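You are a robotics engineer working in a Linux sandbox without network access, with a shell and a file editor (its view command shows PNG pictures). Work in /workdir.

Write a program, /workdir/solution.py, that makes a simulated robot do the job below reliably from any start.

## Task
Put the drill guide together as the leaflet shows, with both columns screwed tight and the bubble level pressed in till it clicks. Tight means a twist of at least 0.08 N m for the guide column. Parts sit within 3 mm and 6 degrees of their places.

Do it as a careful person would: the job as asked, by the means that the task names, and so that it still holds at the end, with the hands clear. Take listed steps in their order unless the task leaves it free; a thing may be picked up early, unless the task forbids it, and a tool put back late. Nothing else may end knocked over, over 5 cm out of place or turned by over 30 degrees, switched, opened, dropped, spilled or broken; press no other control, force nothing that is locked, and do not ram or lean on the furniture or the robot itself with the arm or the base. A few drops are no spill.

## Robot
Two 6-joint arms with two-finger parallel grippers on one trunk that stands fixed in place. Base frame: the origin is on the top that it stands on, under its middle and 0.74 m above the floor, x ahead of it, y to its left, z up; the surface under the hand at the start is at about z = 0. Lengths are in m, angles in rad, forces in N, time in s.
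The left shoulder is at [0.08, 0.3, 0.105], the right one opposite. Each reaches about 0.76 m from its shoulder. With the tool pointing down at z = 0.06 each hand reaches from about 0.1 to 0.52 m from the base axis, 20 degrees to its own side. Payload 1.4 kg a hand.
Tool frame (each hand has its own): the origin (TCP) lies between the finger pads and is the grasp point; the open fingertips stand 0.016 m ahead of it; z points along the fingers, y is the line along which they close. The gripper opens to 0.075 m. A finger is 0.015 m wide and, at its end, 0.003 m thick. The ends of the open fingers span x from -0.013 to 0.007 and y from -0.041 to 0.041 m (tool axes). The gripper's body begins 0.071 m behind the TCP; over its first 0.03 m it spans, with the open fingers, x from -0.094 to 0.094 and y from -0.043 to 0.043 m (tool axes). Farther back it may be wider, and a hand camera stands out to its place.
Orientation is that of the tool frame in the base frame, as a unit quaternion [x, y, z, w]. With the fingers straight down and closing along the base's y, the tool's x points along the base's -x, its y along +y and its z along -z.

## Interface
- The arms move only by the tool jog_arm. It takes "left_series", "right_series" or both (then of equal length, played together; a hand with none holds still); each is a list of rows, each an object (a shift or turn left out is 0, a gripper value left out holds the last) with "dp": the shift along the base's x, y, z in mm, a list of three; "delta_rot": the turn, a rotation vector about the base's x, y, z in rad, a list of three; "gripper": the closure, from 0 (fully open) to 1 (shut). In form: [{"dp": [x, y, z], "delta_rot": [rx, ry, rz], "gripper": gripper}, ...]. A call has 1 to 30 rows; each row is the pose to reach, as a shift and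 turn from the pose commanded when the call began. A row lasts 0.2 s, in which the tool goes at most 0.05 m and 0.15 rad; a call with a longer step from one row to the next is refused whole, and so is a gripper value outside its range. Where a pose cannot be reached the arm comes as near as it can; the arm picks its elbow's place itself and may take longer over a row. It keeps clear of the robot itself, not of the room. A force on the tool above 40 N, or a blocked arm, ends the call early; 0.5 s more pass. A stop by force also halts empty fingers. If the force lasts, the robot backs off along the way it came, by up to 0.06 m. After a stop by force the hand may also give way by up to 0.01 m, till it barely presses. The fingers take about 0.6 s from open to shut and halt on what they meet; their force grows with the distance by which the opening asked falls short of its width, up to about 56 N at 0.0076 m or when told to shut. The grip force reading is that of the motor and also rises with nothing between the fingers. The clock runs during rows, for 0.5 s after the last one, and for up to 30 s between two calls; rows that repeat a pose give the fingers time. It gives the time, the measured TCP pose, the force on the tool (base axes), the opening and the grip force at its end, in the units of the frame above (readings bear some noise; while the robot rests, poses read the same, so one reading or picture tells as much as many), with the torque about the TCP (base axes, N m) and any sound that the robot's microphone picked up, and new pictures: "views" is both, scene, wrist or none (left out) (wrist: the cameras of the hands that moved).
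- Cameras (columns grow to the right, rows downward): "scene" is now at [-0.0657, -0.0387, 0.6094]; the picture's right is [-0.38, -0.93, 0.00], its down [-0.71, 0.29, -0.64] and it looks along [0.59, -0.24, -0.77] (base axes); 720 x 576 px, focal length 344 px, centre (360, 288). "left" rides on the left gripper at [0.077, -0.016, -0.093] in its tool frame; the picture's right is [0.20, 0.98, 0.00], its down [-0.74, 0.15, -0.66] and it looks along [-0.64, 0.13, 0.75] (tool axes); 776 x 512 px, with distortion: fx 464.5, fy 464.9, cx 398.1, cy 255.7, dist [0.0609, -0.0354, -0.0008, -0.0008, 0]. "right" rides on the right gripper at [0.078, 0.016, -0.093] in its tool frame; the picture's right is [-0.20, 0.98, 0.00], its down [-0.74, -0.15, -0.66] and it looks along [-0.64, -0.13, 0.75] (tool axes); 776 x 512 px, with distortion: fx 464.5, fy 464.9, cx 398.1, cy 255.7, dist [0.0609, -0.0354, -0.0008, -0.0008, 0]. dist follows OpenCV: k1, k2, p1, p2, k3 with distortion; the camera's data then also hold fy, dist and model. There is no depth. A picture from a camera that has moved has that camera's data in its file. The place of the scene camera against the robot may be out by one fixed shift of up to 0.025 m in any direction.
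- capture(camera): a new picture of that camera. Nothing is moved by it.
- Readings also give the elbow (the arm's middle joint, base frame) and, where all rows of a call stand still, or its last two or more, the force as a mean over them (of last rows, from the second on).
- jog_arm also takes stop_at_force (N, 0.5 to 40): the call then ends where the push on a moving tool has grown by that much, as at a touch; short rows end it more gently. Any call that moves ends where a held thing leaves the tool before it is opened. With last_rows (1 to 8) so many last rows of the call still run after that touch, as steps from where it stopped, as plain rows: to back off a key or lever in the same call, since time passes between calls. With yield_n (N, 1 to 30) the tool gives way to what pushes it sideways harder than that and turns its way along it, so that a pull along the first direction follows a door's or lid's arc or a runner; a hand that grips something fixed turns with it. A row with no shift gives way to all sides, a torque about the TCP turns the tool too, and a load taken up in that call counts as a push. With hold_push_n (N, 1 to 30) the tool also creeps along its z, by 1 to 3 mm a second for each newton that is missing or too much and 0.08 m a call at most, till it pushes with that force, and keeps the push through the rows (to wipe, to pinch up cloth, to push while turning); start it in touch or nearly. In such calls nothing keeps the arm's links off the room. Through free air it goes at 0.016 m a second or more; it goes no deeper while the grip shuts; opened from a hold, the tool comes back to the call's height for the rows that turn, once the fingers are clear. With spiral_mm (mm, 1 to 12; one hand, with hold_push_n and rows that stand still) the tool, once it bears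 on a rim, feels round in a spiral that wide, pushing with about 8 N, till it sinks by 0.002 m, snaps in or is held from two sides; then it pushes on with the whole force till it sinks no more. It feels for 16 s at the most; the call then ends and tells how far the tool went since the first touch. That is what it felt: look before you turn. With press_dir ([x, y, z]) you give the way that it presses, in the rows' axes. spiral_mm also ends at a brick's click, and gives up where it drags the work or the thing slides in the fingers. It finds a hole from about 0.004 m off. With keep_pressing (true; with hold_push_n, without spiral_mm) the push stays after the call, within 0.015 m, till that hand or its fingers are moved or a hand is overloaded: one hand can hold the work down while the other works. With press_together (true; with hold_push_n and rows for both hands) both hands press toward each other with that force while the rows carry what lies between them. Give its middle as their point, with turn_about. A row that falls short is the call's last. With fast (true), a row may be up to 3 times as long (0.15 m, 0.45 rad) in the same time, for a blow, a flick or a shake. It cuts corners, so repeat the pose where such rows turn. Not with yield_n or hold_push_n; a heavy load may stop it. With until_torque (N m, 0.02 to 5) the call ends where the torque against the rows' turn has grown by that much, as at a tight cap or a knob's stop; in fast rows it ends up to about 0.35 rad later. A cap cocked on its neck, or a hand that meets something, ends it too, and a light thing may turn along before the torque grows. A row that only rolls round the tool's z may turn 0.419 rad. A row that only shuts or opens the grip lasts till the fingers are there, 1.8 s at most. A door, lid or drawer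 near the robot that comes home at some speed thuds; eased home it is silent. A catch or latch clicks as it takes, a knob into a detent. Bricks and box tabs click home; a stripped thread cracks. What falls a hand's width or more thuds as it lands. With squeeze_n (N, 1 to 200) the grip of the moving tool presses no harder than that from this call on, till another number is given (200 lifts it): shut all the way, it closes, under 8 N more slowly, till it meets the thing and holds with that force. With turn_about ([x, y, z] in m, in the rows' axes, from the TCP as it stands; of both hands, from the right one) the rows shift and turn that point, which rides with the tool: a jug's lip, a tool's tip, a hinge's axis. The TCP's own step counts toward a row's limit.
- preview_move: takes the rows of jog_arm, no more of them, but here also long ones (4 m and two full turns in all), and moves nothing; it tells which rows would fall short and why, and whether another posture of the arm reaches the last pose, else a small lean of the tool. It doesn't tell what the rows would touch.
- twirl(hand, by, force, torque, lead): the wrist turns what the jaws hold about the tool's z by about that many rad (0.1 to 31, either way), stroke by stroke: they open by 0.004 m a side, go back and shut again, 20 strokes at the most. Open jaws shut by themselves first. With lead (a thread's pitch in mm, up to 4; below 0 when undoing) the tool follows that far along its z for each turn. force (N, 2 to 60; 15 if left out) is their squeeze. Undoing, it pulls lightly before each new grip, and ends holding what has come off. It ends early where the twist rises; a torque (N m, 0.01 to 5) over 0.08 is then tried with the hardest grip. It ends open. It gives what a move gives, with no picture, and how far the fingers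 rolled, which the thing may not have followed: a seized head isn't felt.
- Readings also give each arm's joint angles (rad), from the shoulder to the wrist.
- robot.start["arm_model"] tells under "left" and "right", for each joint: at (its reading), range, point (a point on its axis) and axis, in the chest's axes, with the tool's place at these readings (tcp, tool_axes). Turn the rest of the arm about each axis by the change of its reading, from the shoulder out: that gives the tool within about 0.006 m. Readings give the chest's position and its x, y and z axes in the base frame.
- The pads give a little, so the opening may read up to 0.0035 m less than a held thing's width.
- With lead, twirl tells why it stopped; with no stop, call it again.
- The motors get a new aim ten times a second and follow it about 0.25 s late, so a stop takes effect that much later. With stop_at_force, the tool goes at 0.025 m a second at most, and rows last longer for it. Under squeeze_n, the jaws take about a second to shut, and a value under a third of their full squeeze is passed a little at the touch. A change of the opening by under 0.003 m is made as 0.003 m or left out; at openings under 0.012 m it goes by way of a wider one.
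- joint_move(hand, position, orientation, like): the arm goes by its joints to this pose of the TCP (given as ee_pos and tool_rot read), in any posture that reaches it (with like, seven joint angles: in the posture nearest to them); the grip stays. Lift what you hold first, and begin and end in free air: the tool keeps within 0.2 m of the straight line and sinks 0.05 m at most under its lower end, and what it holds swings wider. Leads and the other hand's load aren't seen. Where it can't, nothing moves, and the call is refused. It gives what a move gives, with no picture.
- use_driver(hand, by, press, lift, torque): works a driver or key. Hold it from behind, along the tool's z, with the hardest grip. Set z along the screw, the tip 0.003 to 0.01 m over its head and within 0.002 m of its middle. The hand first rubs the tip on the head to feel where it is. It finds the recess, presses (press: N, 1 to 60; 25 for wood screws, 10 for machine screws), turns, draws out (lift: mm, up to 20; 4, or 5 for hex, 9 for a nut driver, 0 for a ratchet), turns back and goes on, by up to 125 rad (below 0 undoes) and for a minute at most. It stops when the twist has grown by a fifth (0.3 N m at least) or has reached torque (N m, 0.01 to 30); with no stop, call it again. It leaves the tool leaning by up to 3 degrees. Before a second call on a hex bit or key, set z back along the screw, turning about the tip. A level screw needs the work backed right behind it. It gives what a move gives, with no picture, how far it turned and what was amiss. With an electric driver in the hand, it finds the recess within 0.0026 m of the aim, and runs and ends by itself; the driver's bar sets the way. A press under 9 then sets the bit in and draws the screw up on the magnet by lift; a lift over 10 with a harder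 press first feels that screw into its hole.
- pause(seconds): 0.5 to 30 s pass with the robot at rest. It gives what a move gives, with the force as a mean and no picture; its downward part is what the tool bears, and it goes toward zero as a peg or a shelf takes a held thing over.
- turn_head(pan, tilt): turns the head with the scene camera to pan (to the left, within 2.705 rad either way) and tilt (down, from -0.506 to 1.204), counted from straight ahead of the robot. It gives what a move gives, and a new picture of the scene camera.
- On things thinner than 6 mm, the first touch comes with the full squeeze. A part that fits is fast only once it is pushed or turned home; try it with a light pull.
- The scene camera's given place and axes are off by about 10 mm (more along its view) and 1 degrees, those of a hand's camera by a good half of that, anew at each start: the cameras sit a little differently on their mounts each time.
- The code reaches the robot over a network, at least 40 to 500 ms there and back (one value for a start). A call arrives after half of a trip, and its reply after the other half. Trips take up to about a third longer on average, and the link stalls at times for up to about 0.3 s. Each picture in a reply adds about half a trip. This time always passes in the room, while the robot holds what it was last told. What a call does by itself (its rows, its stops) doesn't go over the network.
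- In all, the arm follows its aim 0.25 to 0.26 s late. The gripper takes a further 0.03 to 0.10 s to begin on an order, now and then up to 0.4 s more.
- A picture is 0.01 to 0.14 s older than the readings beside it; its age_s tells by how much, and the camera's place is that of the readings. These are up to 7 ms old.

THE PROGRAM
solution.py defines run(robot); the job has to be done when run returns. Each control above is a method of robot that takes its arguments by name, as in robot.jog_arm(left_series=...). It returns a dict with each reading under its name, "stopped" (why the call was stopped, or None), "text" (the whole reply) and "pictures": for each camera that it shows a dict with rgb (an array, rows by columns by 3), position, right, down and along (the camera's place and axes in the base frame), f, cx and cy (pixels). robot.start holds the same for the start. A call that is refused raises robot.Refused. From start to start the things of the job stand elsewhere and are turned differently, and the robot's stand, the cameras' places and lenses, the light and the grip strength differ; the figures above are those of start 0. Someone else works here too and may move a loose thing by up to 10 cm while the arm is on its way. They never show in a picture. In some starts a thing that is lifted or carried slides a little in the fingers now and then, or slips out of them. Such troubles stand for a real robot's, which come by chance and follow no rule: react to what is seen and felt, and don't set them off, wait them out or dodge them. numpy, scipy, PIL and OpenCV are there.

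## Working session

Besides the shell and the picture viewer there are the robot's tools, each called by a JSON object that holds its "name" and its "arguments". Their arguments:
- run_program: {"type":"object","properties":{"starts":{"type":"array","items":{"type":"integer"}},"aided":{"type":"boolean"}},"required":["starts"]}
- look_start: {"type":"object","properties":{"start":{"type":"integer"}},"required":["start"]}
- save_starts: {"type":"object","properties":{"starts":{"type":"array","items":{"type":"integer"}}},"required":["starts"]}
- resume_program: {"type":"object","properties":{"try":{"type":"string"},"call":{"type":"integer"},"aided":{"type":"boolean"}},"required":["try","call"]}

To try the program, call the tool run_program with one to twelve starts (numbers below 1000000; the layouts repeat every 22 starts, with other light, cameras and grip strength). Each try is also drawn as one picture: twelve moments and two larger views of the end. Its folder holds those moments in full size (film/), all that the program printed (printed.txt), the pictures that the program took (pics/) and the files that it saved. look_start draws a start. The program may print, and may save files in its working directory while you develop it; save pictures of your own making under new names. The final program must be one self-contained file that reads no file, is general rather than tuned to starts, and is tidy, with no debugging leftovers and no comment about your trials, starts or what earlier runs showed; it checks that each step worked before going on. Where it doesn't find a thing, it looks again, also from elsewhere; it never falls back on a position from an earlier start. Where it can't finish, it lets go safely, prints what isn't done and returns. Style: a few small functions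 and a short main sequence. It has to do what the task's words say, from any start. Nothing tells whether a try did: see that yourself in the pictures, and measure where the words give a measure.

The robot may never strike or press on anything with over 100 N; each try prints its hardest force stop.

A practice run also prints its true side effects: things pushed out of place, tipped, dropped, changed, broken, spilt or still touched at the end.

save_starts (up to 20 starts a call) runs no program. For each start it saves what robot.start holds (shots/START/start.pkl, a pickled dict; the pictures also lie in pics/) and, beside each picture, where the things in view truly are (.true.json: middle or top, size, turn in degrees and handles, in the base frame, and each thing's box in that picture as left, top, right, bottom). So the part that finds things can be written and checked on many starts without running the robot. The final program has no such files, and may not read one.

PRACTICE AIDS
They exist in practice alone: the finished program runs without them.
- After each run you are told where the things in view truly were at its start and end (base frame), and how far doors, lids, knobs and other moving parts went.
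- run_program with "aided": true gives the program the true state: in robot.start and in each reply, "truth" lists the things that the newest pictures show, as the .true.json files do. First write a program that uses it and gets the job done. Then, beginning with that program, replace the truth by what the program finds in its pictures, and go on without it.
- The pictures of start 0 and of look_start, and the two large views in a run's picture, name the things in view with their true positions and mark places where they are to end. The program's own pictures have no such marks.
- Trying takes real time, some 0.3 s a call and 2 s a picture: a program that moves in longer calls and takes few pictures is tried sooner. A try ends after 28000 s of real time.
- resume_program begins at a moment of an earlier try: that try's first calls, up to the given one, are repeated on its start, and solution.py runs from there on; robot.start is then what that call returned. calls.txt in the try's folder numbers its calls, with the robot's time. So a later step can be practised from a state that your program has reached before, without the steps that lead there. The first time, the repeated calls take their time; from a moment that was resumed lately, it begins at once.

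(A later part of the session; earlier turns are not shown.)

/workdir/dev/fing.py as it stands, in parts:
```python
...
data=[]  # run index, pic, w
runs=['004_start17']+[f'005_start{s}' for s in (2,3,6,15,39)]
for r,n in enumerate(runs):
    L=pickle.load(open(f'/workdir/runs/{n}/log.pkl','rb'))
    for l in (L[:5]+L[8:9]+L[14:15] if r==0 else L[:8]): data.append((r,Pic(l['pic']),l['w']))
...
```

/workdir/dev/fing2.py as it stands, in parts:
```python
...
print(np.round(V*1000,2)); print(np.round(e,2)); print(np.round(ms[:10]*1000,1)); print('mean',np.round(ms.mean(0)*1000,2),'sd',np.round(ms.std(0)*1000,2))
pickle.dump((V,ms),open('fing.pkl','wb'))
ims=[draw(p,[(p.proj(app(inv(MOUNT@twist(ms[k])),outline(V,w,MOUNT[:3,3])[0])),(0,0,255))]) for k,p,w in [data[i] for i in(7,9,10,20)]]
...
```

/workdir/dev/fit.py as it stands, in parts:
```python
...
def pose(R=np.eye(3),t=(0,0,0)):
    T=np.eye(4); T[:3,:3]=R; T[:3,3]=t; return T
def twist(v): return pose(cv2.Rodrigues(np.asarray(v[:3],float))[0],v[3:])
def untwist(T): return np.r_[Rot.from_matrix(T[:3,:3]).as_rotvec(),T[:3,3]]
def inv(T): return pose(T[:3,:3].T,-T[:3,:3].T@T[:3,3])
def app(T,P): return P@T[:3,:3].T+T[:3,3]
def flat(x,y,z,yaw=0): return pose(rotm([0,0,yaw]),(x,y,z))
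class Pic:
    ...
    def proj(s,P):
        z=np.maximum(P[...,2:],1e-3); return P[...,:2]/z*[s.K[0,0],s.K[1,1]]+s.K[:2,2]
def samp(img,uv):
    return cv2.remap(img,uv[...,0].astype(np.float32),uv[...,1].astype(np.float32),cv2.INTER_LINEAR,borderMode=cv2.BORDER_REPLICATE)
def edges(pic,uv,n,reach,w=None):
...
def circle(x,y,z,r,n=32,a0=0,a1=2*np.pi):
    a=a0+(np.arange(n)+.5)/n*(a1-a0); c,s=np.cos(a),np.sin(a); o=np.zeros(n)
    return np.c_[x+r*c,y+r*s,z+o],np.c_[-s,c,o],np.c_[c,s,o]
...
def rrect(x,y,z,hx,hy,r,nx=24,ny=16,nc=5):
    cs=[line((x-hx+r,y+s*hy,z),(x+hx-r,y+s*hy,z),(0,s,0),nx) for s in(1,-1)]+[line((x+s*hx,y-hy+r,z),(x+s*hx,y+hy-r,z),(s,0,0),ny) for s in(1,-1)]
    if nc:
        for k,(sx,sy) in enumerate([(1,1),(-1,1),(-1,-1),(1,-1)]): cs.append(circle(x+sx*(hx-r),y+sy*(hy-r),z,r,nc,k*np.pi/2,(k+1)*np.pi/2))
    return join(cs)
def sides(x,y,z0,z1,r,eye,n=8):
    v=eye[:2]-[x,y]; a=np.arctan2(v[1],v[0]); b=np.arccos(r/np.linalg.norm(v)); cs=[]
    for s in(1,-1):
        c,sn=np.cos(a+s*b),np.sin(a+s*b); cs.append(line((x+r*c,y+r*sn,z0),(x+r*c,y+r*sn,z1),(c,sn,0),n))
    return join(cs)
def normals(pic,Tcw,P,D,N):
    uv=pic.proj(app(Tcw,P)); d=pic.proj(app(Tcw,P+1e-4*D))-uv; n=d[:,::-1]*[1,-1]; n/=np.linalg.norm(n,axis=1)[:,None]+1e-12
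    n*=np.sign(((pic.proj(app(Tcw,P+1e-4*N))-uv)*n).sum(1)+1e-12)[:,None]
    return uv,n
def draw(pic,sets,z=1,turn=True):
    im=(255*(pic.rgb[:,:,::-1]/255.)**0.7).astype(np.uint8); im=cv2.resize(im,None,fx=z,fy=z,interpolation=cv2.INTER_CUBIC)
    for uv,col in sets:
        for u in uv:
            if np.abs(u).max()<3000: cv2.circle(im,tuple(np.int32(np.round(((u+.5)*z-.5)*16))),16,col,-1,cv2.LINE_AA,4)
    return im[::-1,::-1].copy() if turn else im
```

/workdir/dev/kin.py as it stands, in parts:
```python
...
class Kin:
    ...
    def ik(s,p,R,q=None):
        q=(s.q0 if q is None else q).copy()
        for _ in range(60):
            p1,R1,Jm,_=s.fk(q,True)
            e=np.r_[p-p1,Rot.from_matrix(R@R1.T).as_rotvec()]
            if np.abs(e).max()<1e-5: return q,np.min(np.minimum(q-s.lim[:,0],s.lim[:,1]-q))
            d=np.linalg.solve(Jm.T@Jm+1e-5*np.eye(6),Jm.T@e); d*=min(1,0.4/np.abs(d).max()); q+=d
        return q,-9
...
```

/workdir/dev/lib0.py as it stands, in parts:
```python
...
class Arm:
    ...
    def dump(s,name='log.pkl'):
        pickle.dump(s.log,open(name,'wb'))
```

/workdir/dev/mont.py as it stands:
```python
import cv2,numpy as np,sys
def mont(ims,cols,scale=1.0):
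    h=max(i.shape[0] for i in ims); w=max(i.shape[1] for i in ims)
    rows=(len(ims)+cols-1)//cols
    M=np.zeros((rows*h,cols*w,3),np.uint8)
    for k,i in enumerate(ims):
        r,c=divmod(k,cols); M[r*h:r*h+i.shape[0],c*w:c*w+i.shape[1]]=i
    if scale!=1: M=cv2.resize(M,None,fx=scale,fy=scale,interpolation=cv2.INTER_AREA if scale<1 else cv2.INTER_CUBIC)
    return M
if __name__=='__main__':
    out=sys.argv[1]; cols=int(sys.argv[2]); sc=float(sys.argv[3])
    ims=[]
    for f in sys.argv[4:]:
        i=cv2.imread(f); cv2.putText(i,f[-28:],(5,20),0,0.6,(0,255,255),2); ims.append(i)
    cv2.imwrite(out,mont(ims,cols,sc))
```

View /workdir/dev/m1.png

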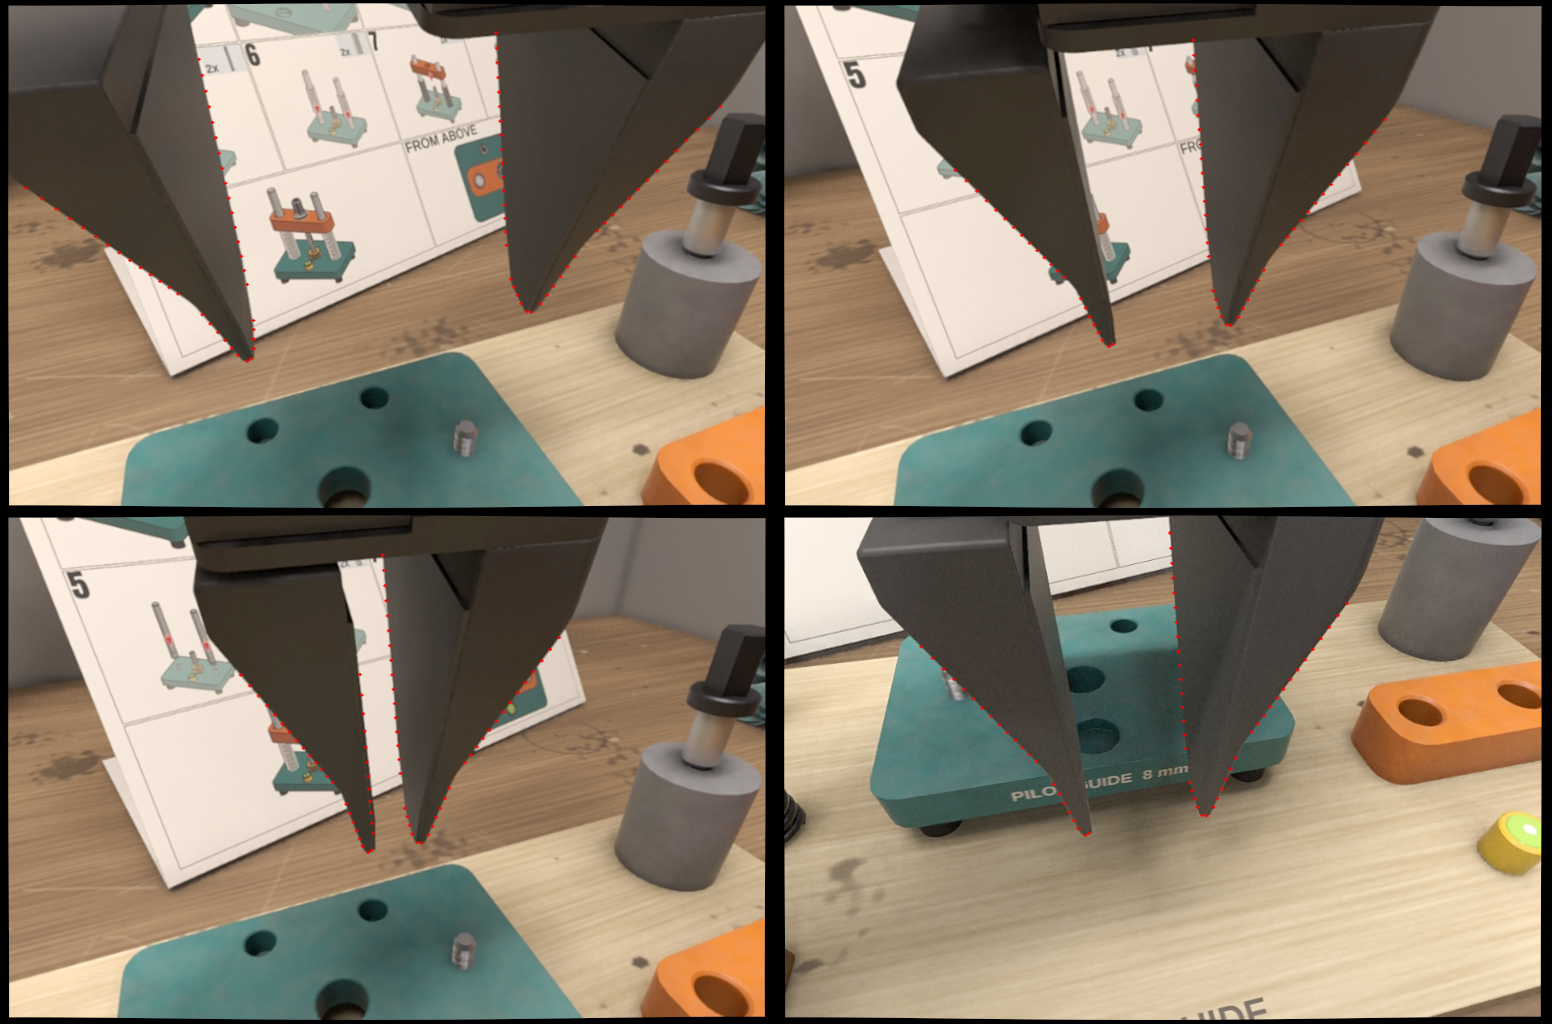

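```bash
cd /workdir/dev; cat >> fit.py <<'E'
MOUNT=pose(Rot.from_matrix(np.array([[-0.202,0.979,0],[-0.739,-0.153,-0.656],[-0.643,-0.133,0.754]]).T).as_matrix(),(0.0772,0.016,-0.094))
FV=np.array([[6.08,23.88,-51.45],[6.12,7.48,-12.35],[5.89,2.7,15.58],[4.91,.12,15.48],[-7.63,-.4,13.06],[-57.58,2.68,-43.12],[4.65,2.73,-50.87]])/1000
def fmask(p,w,T):
    m=p.ok.copy(); root=np.array([[10,0,-62],[10,28,-62],[-70,0,-62],[-50,28,-62],[10,28,-48]])/1000
    f=np.zeros_like(m)
    for s in(1,-1):
        for Q in(FV[[1,2,3,4]],np.vstack([FV[[0,1,3,4,5,6]],root])):
            cv2.fillConvexPoly(f,cv2.convexHull(np.int32(p.proj(app(inv(T),(Q+[0,w/2,0])*[1,s,1])))),1)
    f[460:]=1
    return m*(1-cv2.dilate(f,np.ones((9,9))))
def hit_cyl(eye,P,x,y,z0,z1,r):
    d=P-eye; o=eye[:2]-[x,y]; a=(d[:,:2]**2).sum(1); b=d[:,:2]@o; q=b*b-a*(o@o-r*r); s=np.sqrt(np.maximum(q,0))
    tz=np.sort(np.c_[z0-eye[2]+0*a,z1-eye[2]+0*a]/d[:,2:],1)
    t0=np.maximum((-b-s)/a,tz[:,0]); t1=np.minimum((-b+s)/a,tz[:,1])
    return (q>0)&(t0<t1)&(t0>0)&(t0<1)
def hit_box(eye,P,lo,hi):
    d=P-eye; a=(np.array(lo)-eye)/d; b=(np.array(hi)-eye)/d; t0=np.minimum(a,b).max(1); t1=np.maximum(a,b).min(1)
    return (t0<t1)&(t0>0)&(t0<1)
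E
cat > geo.py <<'E'
from fit import *
from mont import mont
import sys
V,ms=pickle.load(open('fing.pkl','rb'))
runs=['004_start17']+[f'005_start{s}' for s in (2,3,6,15,39)]
B=[(.4,-.135,0),(.405,-.142,-.003),(.409,-.148,.005),(.406,-.144,0),(.403,-.145,-.003),(.4,-.135,0)]
G=dict(by=30,bz=42,bx=0,bc=10,bth=18,rc=9,ly=-32,rl=9.5,px=23,py=36,rp=6.3,sx=45,sz=54,rs=3,ch=1,
  cx=180,cy=-12,cz=36,cc=12,chx=45,crh=8.7,crm=8.7,hx=66,hy=19,stx=200,sty=68,stz=74,str=26,lvx=140,lvy=-68,lvz=26,lvr=9,
  ux=-215,uy=-62,uz=39,ur=12.3,p1x=-163,p2x=-117,ppy=-62,ppz=53,ppr=6,s1x=-188,s2x=-123,spy=2,spr=11.5,spz=81,c1x=-225,c2x=-150,coy=65,cor=8)
keys=list(G); g0=np.array([G[k] for k in keys],float)/1000
class O: pass
def model(gv,eye):
    g=O(); g.__dict__.update(zip(keys,gv)); C=[]
    def add(name,c,w=None): C.append((name,c,w))
    dark=(.58,.58,.58); teal=(.8,-.3,-.3); orange=(-.5,.7,.5)
    def block(name,x,y,z0,z1,hx,hy,r,w):
        P,D,N=rrect(x,y,z1,hx,hy,r); P0=rrect(x,y,0,hx,hy,0.01)[0]
        front=((eye-P0)*N).sum(1)>0
        add(name,(P[~front],D[~front],N[~front]),w)
        add(name,(P[front],D[front],N[front]),None)
    block('base',g.bx,g.by,g.bz-g.bth,g.bz,.075,.05,g.bc,teal)
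    def hole(name,x,y,z,r):
        v=eye[:2]-[0,0.03 if name=='base' else 0]-np.round([x,y-(0.03 if name=='base' else 0)],2); a=np.arctan2(v[1],v[0])
        add(name,circle(x,y,z-g.ch,r,16,a+1.7,a+2*np.pi-1.7),dark)
    hole('base',g.bx,g.by,g.bz,g.rc); hole('base',g.bx,g.by+g.ly,g.bz,g.rl)
    for s in(1,-1):
        hole('base',g.bx+s*g.px,g.by+g.py,g.bz,g.rp)
        add('stud',circle(g.bx+s*g.sx,g.by,g.sz,g.rs,10))
        hole('carr',g.cx+s*g.chx,g.cy,g.cz,g.crh)
    hole('carr',g.cx,g.cy,g.cz,g.crm)
    block('carr',g.cx,g.cy,.012,g.cz,g.hx,g.hy,g.cc,orange)
    P,D,N=rrect(0,0,.012,.25,.11,0,120,50,0); k=((eye-P)*N).sum(1)<0; add('board',(P[k],D[k],N[k]),(-.58,-.58,-.58)); add('board',(P[~k],D[~k],N[~k]),(-.58,-.58,-.58))
    def cyl(name,x,y,z0,z1,r,w,top=True,foot=False,n=8):
        add(name,sides(x,y,z0+.002,z1-.002,r,eye,n),w); v=eye[:2]-np.round([x,y],2); a=np.arctan2(v[1],v[0])
        if top: add(name,circle(x,y,z1,r,12,a+1.7,a+2*np.pi-1.7),w)
        if foot: add(name,circle(x,y,.012,r,12,a-1.2,a+1.2),w)
    cyl('stand',g.stx,g.sty,.012,g.stz,g.str,dark,False,True); add('stand',circle(g.stx,g.sty,g.stz,g.str-.0005,24))
    cyl('level',g.lvx,g.lvy,.012,g.lvz,g.lvr,(-.2,-.2,.9),True,True,4)
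    cyl('bush',g.ux,g.uy,.028,g.uz,g.ur,(-.2,-.2,.9),n=4)
    for k,x in enumerate((g.p1x,g.p2x)): cyl(f'pin{k}',x,g.ppy,.026,g.ppz,g.ppr,dark)
    for k,x in enumerate((g.s1x,g.s2x)): cyl(f'spr{k}',x,g.spy,.012,g.spz,g.spr,dark,True,True,16)
    for k,x in enumerate((g.c1x,g.c2x)): cyl(f'col{k}',x,g.coy,.012,.161,g.cor,None,False,True,24)
    return C
CY=dict(stand=(.2,.068,.012,.074,.026),spin=(.2,.068,.074,.142,.014),level=(.14,-.068,.012,.027,.009),bush=(-.215,-.062,.012,.039,.0125),pin0=(-.163,-.062,.012,.054,.006),pin1=(-.117,-.062,.012,.054,.006),spr0=(-.188,.002,.012,.082,.0115),spr1=(-.123,.002,.012,.082,.0115),col0=(-.225,.065,.012,.162,.008),col1=(-.15,.065,.012,.162,.008))
BX=dict(base=((-.075,-.02,.012),(.075,.08,.042)),carr=((.114,-.031,.012),(.246,.007,.036)))
def match(v,gv,reach):
    p=v['p']; T=v['T']; eye=T[:3,3].copy(); out=[]
    for name,c,w in model(gv,eye):
        if len(c[0])==0: out.append((np.zeros((0,2)),np.zeros((0,2)),np.zeros(0))); continue
        uv,n=normals(p,inv(T),*c); uv=np.clip(uv,-50,900)
        ok=(app(inv(T),c[0])[:,2]>.03)&(samp(v['m'],uv[None])[0]>0)
        for k,cy in CY.items():
            if k!=name: ok&=~hit_cyl(eye,c[0],*cy[:4],cy[4]+.002)
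        for k,(lo,hi) in BX.items():
            if k!=name and not(name=='stud' and k=='base'): ok&=~hit_box(eye,c[0],np.array(lo)-.001,np.array(hi)+.001)
        off,st=edges(p,uv,n,reach,None if w is None else np.tile(w,(len(uv),1)))
        out.append((uv+n*off[:,None],n,ok*(st>.04)*np.minimum(st/.15,1)))
    tg,n,wt=[np.concatenate(x) for x in zip(*out)]
    v['M']=(eye,tg,n,wt); v['cnt']=[len(o[2]) for o in out]
def pts(v,gv): return np.vstack([c[0] for _,c,_ in model(gv,v['M'][0])])
def res(v,P,T): return ((v['p'].proj(app(inv(T),P))-v['M'][1])*v['M'][2]).sum(1)*v['M'][3]
def jac(v,P):
    r=res(v,P,v['T']); return r,np.array([(res(v,P,v['T']@twist(np.eye(6)[j]*1e-6))-r)/1e-6 for j in range(6)]).T
PR=1/np.r_[[.04]*3,[.008]*3]**2
def fitv(v,gv,reaches):
    for reach in reaches:
        match(v,gv,reach); P=pts(v,gv); s=max(.5,reach/5)
        for _ in range(4):
            r,Jm=jac(v,P); W=1/(s*s+r*r)/3; d=untwist(inv(v['T0'])@v['T'])
            v['H']=Jm.T@(Jm*W[:,None]); v['T']=v['T']@twist(-np.linalg.solve(v['H']+np.diag(PR),Jm.T@(r*W)+PR*d))
    r=res(v,P,v['T']); k=v['M'][3]>0; v['q']=(k.sum(),(np.abs(r[k])<1).mean() if k.any() else 0)
if __name__=='__main__':
    views=[]
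    for r,n in enumerate(runs):
        L=pickle.load(open(f'/workdir/runs/{n}/log.pkl','rb'))
        for i in (range(7,40) if r==0 else [0,7]+list(range(8,22))):
            l=L[i]; p=Pic(l['pic']); T=inv(flat(B[r][0],B[r][1],0,B[r][2]))@p.T@twist(ms[r])
            views.append(dict(r=r,i=i,p=p,T=T,T0=T,m=fmask(p,l['w'],MOUNT@twist(ms[r])),l=l))
    gv=g0.copy()
    for v in views: fitv(v,gv,[40,40,30,20,12,8,5,3])
    for it in range(6):
        H=np.eye(len(gv))/.003**2; b=(gv-g0)/.003**2; H[2,2]*=1
        for v in views:
            if v['q'][1]<.4 or v['q'][0]<60: continue
            match(v,gv,6 if it<3 else 3); P=pts(v,gv); r,Jc=jac(v,P)
            Jg=[]
            for j in range(len(gv)):
                P2=pts(v,gv+np.eye(len(gv))[j]*1e-6); Jg.append((res(v,P2,v['T'])-r)/1e-6 if len(P2)==len(P) else 0*r)
            Jg=np.array(Jg).T; Jg[np.abs(Jg)>2e4]=0; W=1/((1 if it<3 else .25)+r*r); A=np.linalg.inv(Jc.T@(Jc*W[:,None])+np.diag(PR)); C=Jg.T@(Jc*W[:,None])
            H+=Jg.T@(Jg*W[:,None])-C@A@C.T; b+=Jg.T@(r*W)-C@A@(Jc.T@(r*W))
        gv=gv-np.linalg.solve(H,b)
        for v in views: fitv(v,gv,[12,6,3])
    print({k:round(float(x)*1000,2) for k,x in zip(keys,gv)})
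    print([(v['r'],v['i'],int(v['q'][0]),round(float(v['q'][1]),2)) for v in views if v['q'][1]<.75])
    pickle.dump([dict(r=v['r'],i=v['i'],T=v['T'],H=v['H'],fit=v['q'],**{k:v['l'][k] for k in('q','pos','rot','F','M')},Tn=v['p'].T) for v in views],open('poses.pkl','wb'))
    ims=[]
    for v in [views[i] for i in (2,10,23,40)]:
        uv=v['p'].proj(app(inv(v['T']),pts(v,gv))); ims.append(draw(v['p'],[(uv[v['M'][3]>0],(0,0,255))]))
    cv2.imwrite('m1.png',mont(ims,2))
E
time python3 geo.py
```

```text
/workdir/dev/fit.py:45: RuntimeWarning: invalid value encountered in arccos
  v=eye[:2]-[x,y]; a=np.arctan2(v[1],v[0]); b=np.arccos(r/np.linalg.norm(v)); cs=[]
numpy/linalg/_linalg.py:2431: RuntimeWarning: invalid value encountered in det
  r = _umath_linalg.det(a, signature=signature)
Traceback (most recent call last):
  File "/workdir/dev/geo.py", line 80, in <module>
    for v in views: fitv(v,gv,[40,40,30,20,12,8,5,3])
                    ~~~~^^^^^^^^^^^^^^^^^^^^^^^^^^^^^
  File "/workdir/dev/geo.py", line 69, in fitv
    r,Jm=jac(v,P); W=1/(s*s+r*r)/3; d=untwist(inv(v['T0'])@v['T'])
                                      ~~~~~~~^^^^^^^^^^^^^^^^^^^^^
  File "/workdir/dev/fit.py", line 6, in untwist
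    def untwist(T): return np.r_[Rot.from_matrix(T[:3,:3]).as_rotvec(),T[:3,3]]
                                 ~~~~~~~~~~~~~~~^^^^^^^^^^
  File "scipy/spatial/transform/_rotation.pyx", line 1159, in scipy.spatial.transform._rotation.Rotation.from_matrix
numpy.linalg.LinAlgError: SVD did not converge

real	0m32.698s
user	0m32.104s
sys	0m1.379s
```

View /workdir/dev/m1.png

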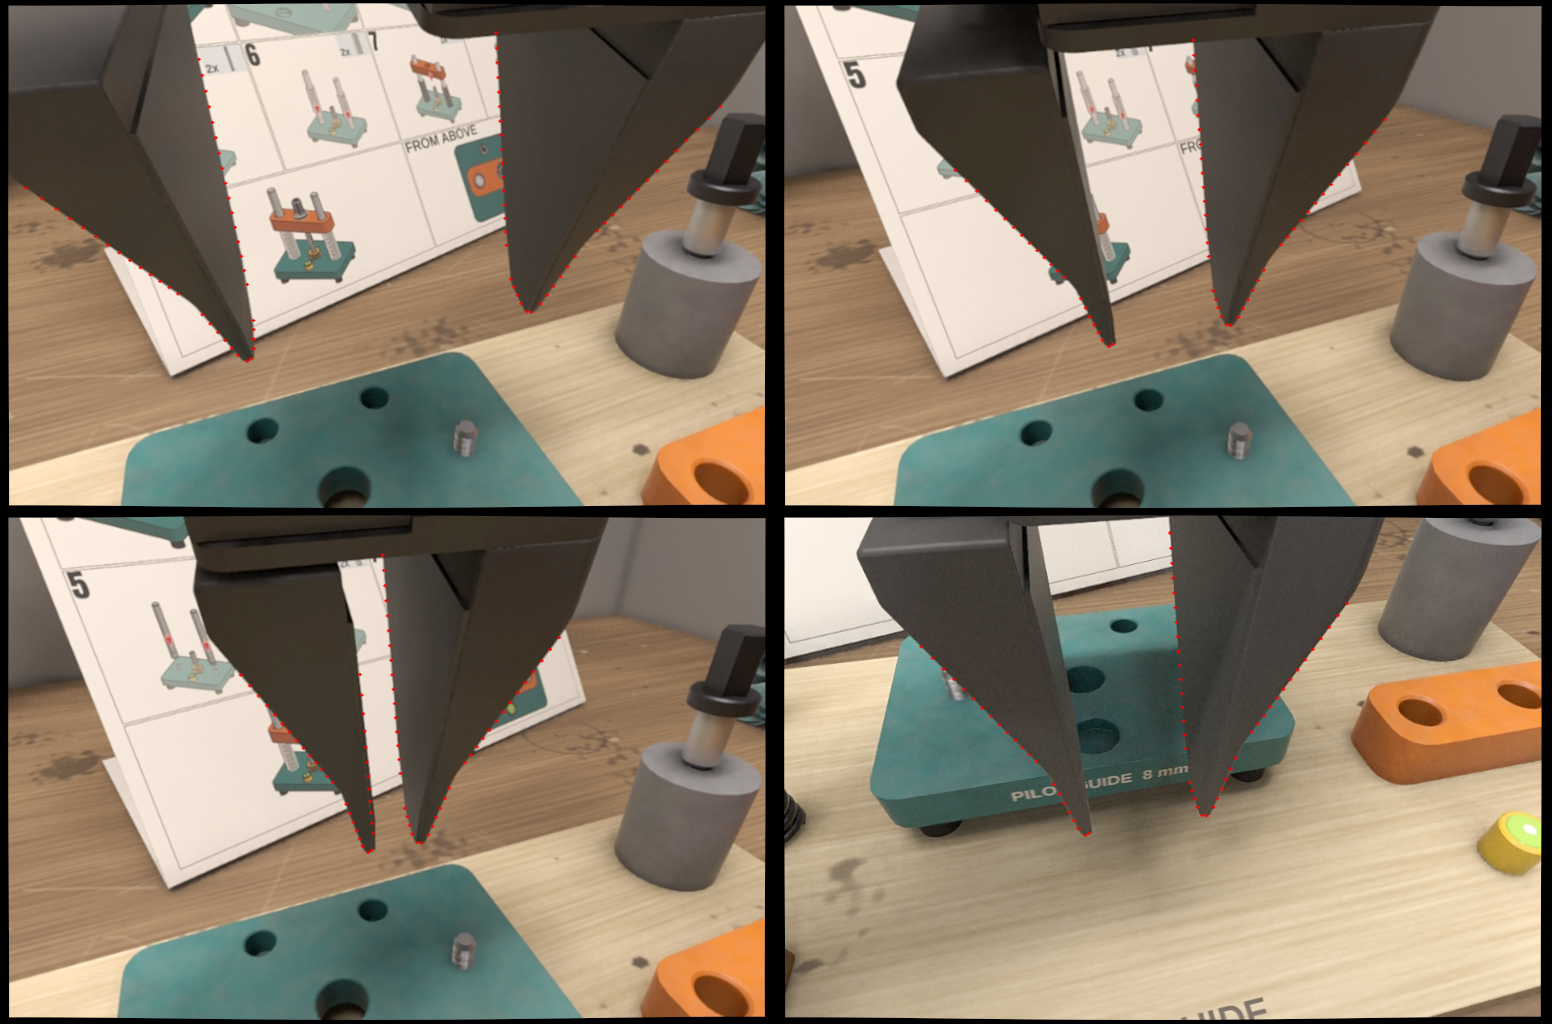

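```bash
cd /workdir/dev; sed -i 's/b=np.arccos(r\/np.linalg.norm(v))/b=np.arccos(min(.99,r\/np.linalg.norm(v)))/' fit.py; time python3 geo.py
```

```text
{'by': 30.14, 'bz': 41.94, 'bx': 0.12, 'bc': 10.3, 'bth': 18.0, 'rc': 9.48, 'ly': -34.16, 'rl': 9.54, 'px': 24.07, 'py': 36.14, 'rp': 6.41, 'sx': 46.56, 'sz': 52.64, 'rs': 2.95, 'ch': 0.91, 'cx': 180.29, 'cy': -11.9, 'cz': 35.8, 'cc': 12.54, 'chx': 47.96, 'crh': 8.25, 'crm': 8.22, 'hx': 65.93, 'hy': 19.0, 'stx': 200.79, 'sty': 68.37, 'stz': 73.45, 'str': 25.85, 'lvx': 140.77, 'lvy': -68.03, 'lvz': 26.68, 'lvr': 8.66, 'ux': -215.11, 'uy': -62.27, 'uz': 38.72, 'ur': 12.81, 'p1x': -163.1, 'p2x': -117.06, 'ppy': -61.93, 'ppz': 53.18, 'ppr': 5.82, 's1x': -188.3, 's2x': -123.04, 'spy': 2.32, 'spr': 11.29, 'spz': 80.57, 'c1x': -225.31, 'c2x': -150.12, 'coy': 65.32, 'cor': 7.99}
[(0, 27, 58, 0.57)]
real	4m26.556s
user	5m31.760s
sys	0m1.578s
```

```bash
cd /workdir/dev; cat > armerr.py <<'E'
from fit import *
from scipy.optimize import least_squares
np.set_printoptions(linewidth=200,suppress=True)
V,ms=pickle.load(open('fing.pkl','rb')); P=pickle.load(open('poses.pkl','rb'))
B=[(.4,-.135,0),(.405,-.142,-.003),(.409,-.148,.005),(.406,-.144,0),(.403,-.145,-.003),(.4,-.135,0)]
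K=Kin(pickle.load(open('../shots/0/start.pkl','rb')))
for r in (0,1,3):
    print('run',r)
    for v in P:
        if v['r']!=r: continue
        Tt=flat(B[r][0],B[r][1],0,B[r][2])@v['T']@inv(twist(ms[r]))@inv(MOUNT)
        q,_=K.ik(Tt[:3,3],Tt[:3,:3],v['q']); q2,_=K.ik(v['pos'],v['rot'],v['q'])
        sd=np.sqrt(np.diag(np.linalg.inv(v['H']+1e-3*np.eye(6))))
        print(v['i'],'q',np.round(v['q'],2),'dp',np.round((Tt[:3,3]-v['pos'])*1000,1),'dr',np.round(Rot.from_matrix(Tt[:3,:3]@v['rot'].T).as_rotvec(degrees=True),2),'dq',np.round(np.degrees(q-q2),2),'sd %.2f %.2f'%(np.degrees(sd[:3].max()),1000*sd[3:].max()))
E
python3 armerr.py
```

```text
run 0
7 q [ 0.26  0.3   1.44  1.28  1.45 -0.77] dp [-1.9 -2.4 -1.2] dr [ 0.76  1.22 -1.69] dq [-0.84  0.42 -0.29  0.73 -0.94  0.96] sd 0.06 0.32
8 q [ 0.57  0.58  1.14  1.42  1.57 -1.  ] dp [-1.  -3.3 -1.6] dr [ 0.16  1.19 -1.69] dq [-0.71  0.59 -0.56  0.89 -0.77  0.97] sd 0.06 0.22
9 q [ 0.61  0.62  1.16  1.36  1.57 -0.96] dp [-0.4 -5.1 -1.9] dr [ 0.09  1.26 -1.82] dq [-0.96  0.54 -0.44  0.88 -0.79  0.86] sd 0.07 0.22
10 q [ 0.66  0.72  0.99  1.44  1.57 -0.91] dp [-0.  -4.6 -2.2] dr [-0.04  1.19 -1.78] dq [-0.85  0.62 -0.53  0.86 -0.7   0.93] sd 0.08 0.24
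11 q [ 0.66  0.72  0.99  1.44  1.57 -0.91] dp [-0.  -4.6 -2.2] dr [-0.03  1.18 -1.78] dq [-0.85  0.61 -0.52  0.85 -0.7   0.93] sd 0.08 0.24
12 q [ 0.66  0.52  1.31  1.31  1.57 -1.43] dp [-1.3 -4.3 -2.7] dr [-0.21  1.27 -1.57] dq [-0.66  0.57 -0.32  0.88 -0.62  0.91] sd 0.07 0.25
13 q [ 0.46  0.44  1.42  1.2   1.42 -1.11] dp [-1.5 -4.1 -1.8] dr [ 0.04  1.37 -1.72] dq [-0.76  0.55 -0.4   0.9  -0.57  1.01] sd 0.06 0.23
14 q [ 0.22  0.32  1.66  1.06  1.15 -1.32] dp [-1.7 -3.1 -1. ] dr [ 0.56  1.65 -1.61] dq [-0.83  0.61 -0.54  1.03 -0.83  0.94] sd 0.07 0.31
15 q [ 0.12  0.29  1.81  0.84  0.99 -1.22] dp [-2.5 -1.6 -0.6] dr [ 0.69  1.73 -1.85] dq [-0.54  0.25 -0.13  0.55 -0.62  1.75] sd 0.12 0.52
16 q [ 0.24  0.28  1.56  1.06  1.32 -0.78] dp [-2.  -2.5 -1.5] dr [ 0.73  1.48 -1.42] dq [-0.77  0.52 -0.39  0.91 -0.87  0.91] sd 0.06 0.26
17 q [0.39 0.62 1.1  1.16 1.58 0.04] dp [-0.8 -3.5 -1.2] dr [ 0.58  1.45 -1.47] dq [-0.8   0.76 -1.02  1.4  -0.88  0.92] sd 0.05 0.22
18 q [0.41 0.63 1.12 1.22 1.58 0.06] dp [-0.5 -3.6 -1.2] dr [ 0.33  1.41 -1.55] dq [-0.79  0.85 -1.08  1.41 -0.71  0.89] sd 0.05 0.19
19 q [0.24 0.67 1.09 1.13 1.63 0.24] dp [-1.  -2.6 -1.5] dr [ 0.88  1.53 -1.5 ] dq [-0.75  1.11 -1.58  1.81 -1.    1.03] sd 0.08 0.29
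20 q [0.21 0.74 1.05 1.   1.64 0.2 ] dp [-1.1 -1.3 -1.5] dr [ 1.09  1.38 -1.2 ] dq [-0.58  1.07 -1.69  1.81 -1.08  1.02] sd 0.07 0.23
21 q [ 0.18  0.86  0.88  1.16  1.31 -0.83] dp [-1.  -1.4 -1.5] dr [ 0.88  1.68 -1.11] dq [-0.53  1.67 -2.76  2.36 -0.99  0.85] sd 0.08 0.28
22 q [ 0.24  0.67  1.15  0.81  1.51 -0.09] dp [-1.  -3.1 -3.2] dr [ 0.98  1.73 -0.99] dq [-0.73  1.1  -1.5   1.8  -1.06  0.88] sd 0.06 0.19
23 q [0.29 0.74 1.07 0.79 1.72 0.25] dp [-0.1 -3.7 -3.3] dr [ 0.89  1.63 -1.08] dq [-0.75  1.34 -2.08  2.18 -0.96  0.95] sd 0.07 0.20
24 q [ 0.21  0.8   0.95  1.03  1.19 -0.76] dp [-1.4 -1.9 -1.8] dr [ 0.79  1.88 -1.1 ] dq [-0.52  1.37 -2.17  2.1  -0.88  1.02] sd 0.07 0.20
25 q [ 0.3   0.52  1.38  0.56  1.43 -0.17] dp [-1.  -3.5 -4.6] dr [ 0.91  1.79 -0.72] dq [-0.76  0.79 -0.69  1.22 -1.12  0.83] sd 0.10 0.34
26 q [ 0.25  0.4   1.44  0.49  1.24 -0.3 ] dp [-0.2  0.3 -4.3] dr [ 0.3   2.54 -0.68] dq [-0.13  1.69 -2.51  2.85 -0.25  1.1 ] sd 0.73 2.96
27 q [ 0.25  0.28  1.56  0.49  1.23 -0.3 ] dp [-0.2 -1.9 -0.2] dr [-2.54  1.75  2.42] dq [-0.04  2.27 -4.75  5.91 -0.29 -3.37] sd 1.09 5.26
28 q [ 0.26  0.3   1.44  1.28  1.44 -0.78] dp [-1.8 -2.4 -1.3] dr [ 0.78  1.33 -1.78] dq [-0.88  0.55 -0.45  0.86 -0.97  1.02] sd 0.06 0.32
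29 q [ 0.59  0.02  1.83  1.3   1.57 -0.98] dp [-2.1 -3.  -1.6] dr [ 0.09  1.18 -1.58] dq [-0.87  0.34  0.01  0.58 -0.73  0.7 ] sd 0.06 0.24
30 q [ 0.6  -0.    1.97  1.18  1.57 -0.97] dp [-1.8 -4.1 -1.9] dr [-0.01  1.11 -1.67] dq [-1.06  0.31  0.15  0.46 -0.62  0.6 ] sd 0.06 0.22
31 q [ 0.76 -0.18  2.13  1.19  1.57 -0.81] dp [-1.6 -4.8 -2.1] dr [-0.22  0.96 -1.72] dq [-1.22  0.08  0.47  0.3  -0.5   0.49] sd 0.06 0.22
32 q [ 0.9  -0.22  2.24  1.12  1.56 -0.67] dp [-1.7 -5.4 -2.7] dr [-0.45  0.93 -1.62] dq [-1.21  0.01  0.71  0.21 -0.44  0.41] sd 0.07 0.22
33 q [ 0.76 -0.19  1.98  1.35  1.57 -0.8 ] dp [-2.6 -3.6 -2.1] dr [-0.15  1.07 -1.5 ] dq [-0.9   0.    0.51  0.36 -0.63  0.59] sd 0.06 0.24
34 q [ 0.84  0.05  1.76  1.34  1.57 -0.73] dp [-1.6 -4.8 -2.1] dr [-0.43  1.09 -1.8 ] dq [-0.92  0.12  0.44  0.48 -0.52  0.87] sd 0.06 0.23
35 q [ 0.33 -0.31  2.17  1.16  1.25 -1.22] dp [-2.2 -2.4 -1.8] dr [ 0.42  1.42 -1.52] dq [-1.14  0.44  0.11  0.51 -0.8   0.5 ] sd 0.06 0.22
36 q [ 0.12 -0.22  2.24  1.15  1.05 -1.63] dp [-1.3 -0.9 -0.6] dr [ 0.66  1.37 -1.62] dq [-0.88  0.56 -0.12  0.43 -0.84  0.83] sd 0.05 0.21
37 q [ 0.52 -0.18  1.87  1.36  1.42 -1.05] dp [-2.6 -2.9 -1.7] dr [ 0.09  1.3  -1.54] dq [-0.9   0.21  0.21  0.56 -0.66  0.7 ] sd 0.06 0.26
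38 q [ 0.64 -0.15  1.65  1.34  1.38 -0.55] dp [-2.1 -3.7 -2.4] dr [-0.04  1.45 -1.34] dq [-0.93  0.03  0.43  0.61 -0.68  0.64] sd 0.06 0.35
39 q [ 0.86  0.02  1.42  1.38  1.45 -0.34] dp [-2.3 -3.9 -3. ] dr [-0.58  1.37 -1.19] dq [-0.51 -0.    0.55  0.68 -0.41  0.85] sd 0.12 0.83
run 1
0 q [ 0.43  0.42  1.29  1.23  1.29 -0.93] dp [1.9 0.9 1. ] dr [-2.02 -1.72  0.93] dq [ 1.1  -0.11 -0.1  -0.38  2.54 -0.39] sd 0.07 0.32
7 q [ 0.38  0.46  1.47  1.21  1.57 -1.19] dp [2.4 2.5 2.7] dr [-1.75 -1.23  1.59] dq [ 1.16 -0.05 -0.21 -0.22  2.09 -0.43] sd 0.08 0.32
8 q [ 0.57  0.58  1.14  1.42  1.57 -1.  ] dp [2.7 2.6 2.3] dr [-1.48 -1.63  1.39] dq [ 1.01  0.14 -0.46 -0.24  2.12 -0.4 ] sd 0.07 0.24
9 q [ 0.66  0.52  1.32  1.31  1.57 -1.43] dp [3.6 2.7 2.2] dr [-1.43 -1.76  1.24] dq [ 0.9   0.34 -0.62 -0.23  2.22 -0.35] sd 0.11 0.35
10 q [ 0.46  0.44  1.42  1.2   1.42 -1.11] dp [3.  0.5 1.6] dr [-1.85 -1.65  1.16] dq [ 0.93 -0.03 -0.15 -0.39  2.37 -0.42] sd 0.06 0.21
11 q [ 0.57  0.57  1.15  1.42  1.57 -1.01] dp [2.6 2.9 2.4] dr [-1.5  -1.66  1.43] dq [ 1.09  0.13 -0.45 -0.26  2.16 -0.36] sd 0.07 0.24
12 q [ 0.42  0.35  1.46  1.04  1.37 -0.6 ] dp [1.7 0.5 1.1] dr [-2.01 -1.52  0.75] dq [ 1.03 -0.09 -0.11 -0.27  2.43 -0.44] sd 0.06 0.23
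13 q [0.39 0.61 1.1  1.16 1.58 0.04] dp [0.6 1.6 1.4] dr [-2.12 -1.18  1.04] dq [ 1.1   0.03 -0.3  -0.01  2.34 -0.59] sd 0.05 0.23
14 q [ 0.32  0.53  1.19  1.    1.49 -0.19] dp [ 0.8 -0.3  1. ] dr [-2.36 -0.89  0.37] dq [ 0.89  0.11 -0.4   0.23  2.51 -0.58] sd 0.07 0.30
15 q [ 0.57  0.58  1.13  1.43  1.57 -1.  ] dp [2.9 2.6 2.3] dr [-1.51 -1.58  1.43] dq [ 1.01  0.23 -0.6  -0.13  2.13 -0.43] sd 0.07 0.24
16 q [ 0.57  0.19  1.64  1.32  1.57 -1.  ] dp [3.4 1.4 2.3] dr [-1.34 -1.65  1.3 ] dq [ 1.02 -0.   -0.25 -0.39  2.03 -0.28] sd 0.07 0.29
17 q [ 0.64 -0.01  1.86  1.3   1.57 -0.59] dp [3.2 1.3 1.7] dr [-1.41 -1.94  1.26] dq [ 1.39 -0.04 -0.19 -0.45  2.3   0.12] sd 0.06 0.25
18 q [ 0.64 -0.15  1.66  1.34  1.38 -0.56] dp [2.3 1.  1.6] dr [-1.71 -2.18  0.73] dq [ 1.7  -0.01 -0.3  -0.4   2.85  0.13] sd 0.07 0.38
19 q [ 0.53  0.01  1.44  1.27  1.43 -0.32] dp [ 1.  -0.   2.2] dr [-1.99 -1.77  0.54] dq [ 1.37 -0.07 -0.42  0.03  2.73 -0.3 ] sd 0.10 0.61
20 q [ 0.46  0.26  1.37  1.26  1.46 -0.39] dp [1.2 0.8 2. ] dr [-1.95 -1.53  0.98] dq [ 1.19 -0.07 -0.3  -0.07  2.4  -0.41] sd 0.07 0.33
21 q [ 0.57  0.58  1.14  1.42  1.57 -1.  ] dp [3.1 1.3 2.3] dr [-1.49 -1.67  1.24] dq [ 0.85  0.03 -0.29 -0.34  2.16 -0.41] sd 0.07 0.24
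run 3
0 q [ 0.43  0.42  1.28  1.24  1.29 -0.93] dp [1.8 3.5 0.4] dr [-2.16 -2.74  2.68] dq [ 1.65 -0.6   0.8  -1.29  2.84 -1.73] sd 0.08 0.31
7 q [ 0.38  0.46  1.47  1.21  1.57 -1.19] dp [2.1 4.9 2. ] dr [-1.87 -1.89  3.2 ] dq [ 1.72 -0.67  0.9  -1.28  2.45 -1.49] sd 0.09 0.33
8 q [ 0.57  0.57  1.14  1.42  1.57 -1.  ] dp [1.8 6.4 0.7] dr [-1.71 -2.2   3.32] dq [ 1.83 -0.3   0.65 -1.26  2.62 -1.53] sd 0.07 0.28
9 q [ 0.66  0.52  1.3   1.32  1.57 -1.43] dp [2.1 6.2 0.7] dr [-1.58 -2.45  2.91] dq [ 1.67 -0.21  0.66 -1.41  2.76 -1.25] sd 0.13 0.40
10 q [ 0.46  0.44  1.43  1.2   1.42 -1.11] dp [2.6 3.6 0.5] dr [-1.89 -2.33  2.88] dq [ 1.53 -0.41  0.68 -1.27  2.62 -1.6 ] sd 0.06 0.21
11 q [ 0.57  0.57  1.16  1.41  1.57 -1.  ] dp [1.9 5.7 1. ] dr [-1.59 -2.17  3.24] dq [ 1.69 -0.42  0.78 -1.32  2.51 -1.59] sd 0.07 0.26
12 q [ 0.42  0.36  1.45  1.05  1.37 -0.6 ] dp [1.  3.6 0.5] dr [-2.41 -2.51  2.7 ] dq [ 1.78 -0.54  0.73 -1.13  2.86 -1.83] sd 0.07 0.23
13 q [0.39 0.61 1.1  1.16 1.58 0.04] dp [-0.5  4.2  0.6] dr [-2.56 -1.88  2.82] dq [ 1.72 -0.58  0.92 -1.11  2.68 -1.91] sd 0.05 0.20
14 q [ 0.32  0.52  1.19  1.    1.49 -0.18] dp [-0.3  3.7  1. ] dr [-2.89 -1.99  2.33] dq [ 1.64 -0.72  1.07 -1.16  2.78 -2.05] sd 0.07 0.28
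15 q [ 0.57  0.58  1.14  1.42  1.57 -1.  ] dp [2.2 5.3 0.9] dr [-1.72 -2.16  3.1 ] dq [ 1.66 -0.29  0.59 -1.18  2.61 -1.47] sd 0.07 0.27
16 q [ 0.57  0.18  1.65  1.31  1.57 -1.  ] dp [2.9 3.8 0.8] dr [-1.47 -2.14  3.17] dq [ 1.75 -0.38  0.57 -1.18  2.4  -1.44] sd 0.07 0.28
17 q [ 0.64 -0.01  1.86  1.29  1.57 -0.59] dp [2.7 2.7 0.9] dr [-1.56 -2.41  3.16] dq [ 2.2  -0.39  0.35 -0.94  2.7  -0.99] sd 0.05 0.21
18 q [ 0.63 -0.15  1.66  1.34  1.38 -0.56] dp [1.8 3.5 1.2] dr [-1.92 -3.13  2.43] dq [ 2.66 -0.32  0.12 -0.99  3.34 -0.81] sd 0.07 0.36
19 q [ 0.52  0.01  1.44  1.28  1.42 -0.32] dp [-0.   3.8  2.2] dr [-2.39 -2.78  2.5 ] dq [ 2.44 -0.37  0.02 -0.61  3.16 -1.48] sd 0.09 0.58
20 q [ 0.46  0.27  1.36  1.27  1.46 -0.4 ] dp [0.8 4.  1.5] dr [-2.27 -2.4   2.89] dq [ 2.01 -0.47  0.39 -0.88  2.8  -1.62] sd 0.07 0.31
21 q [ 0.57  0.57  1.15  1.42  1.57 -1.  ] dp [2.4 4.7 1. ] dr [-1.63 -2.08  3.16] dq [ 1.53 -0.35  0.65 -1.18  2.48 -1.67] sd 0.07 0.25
```

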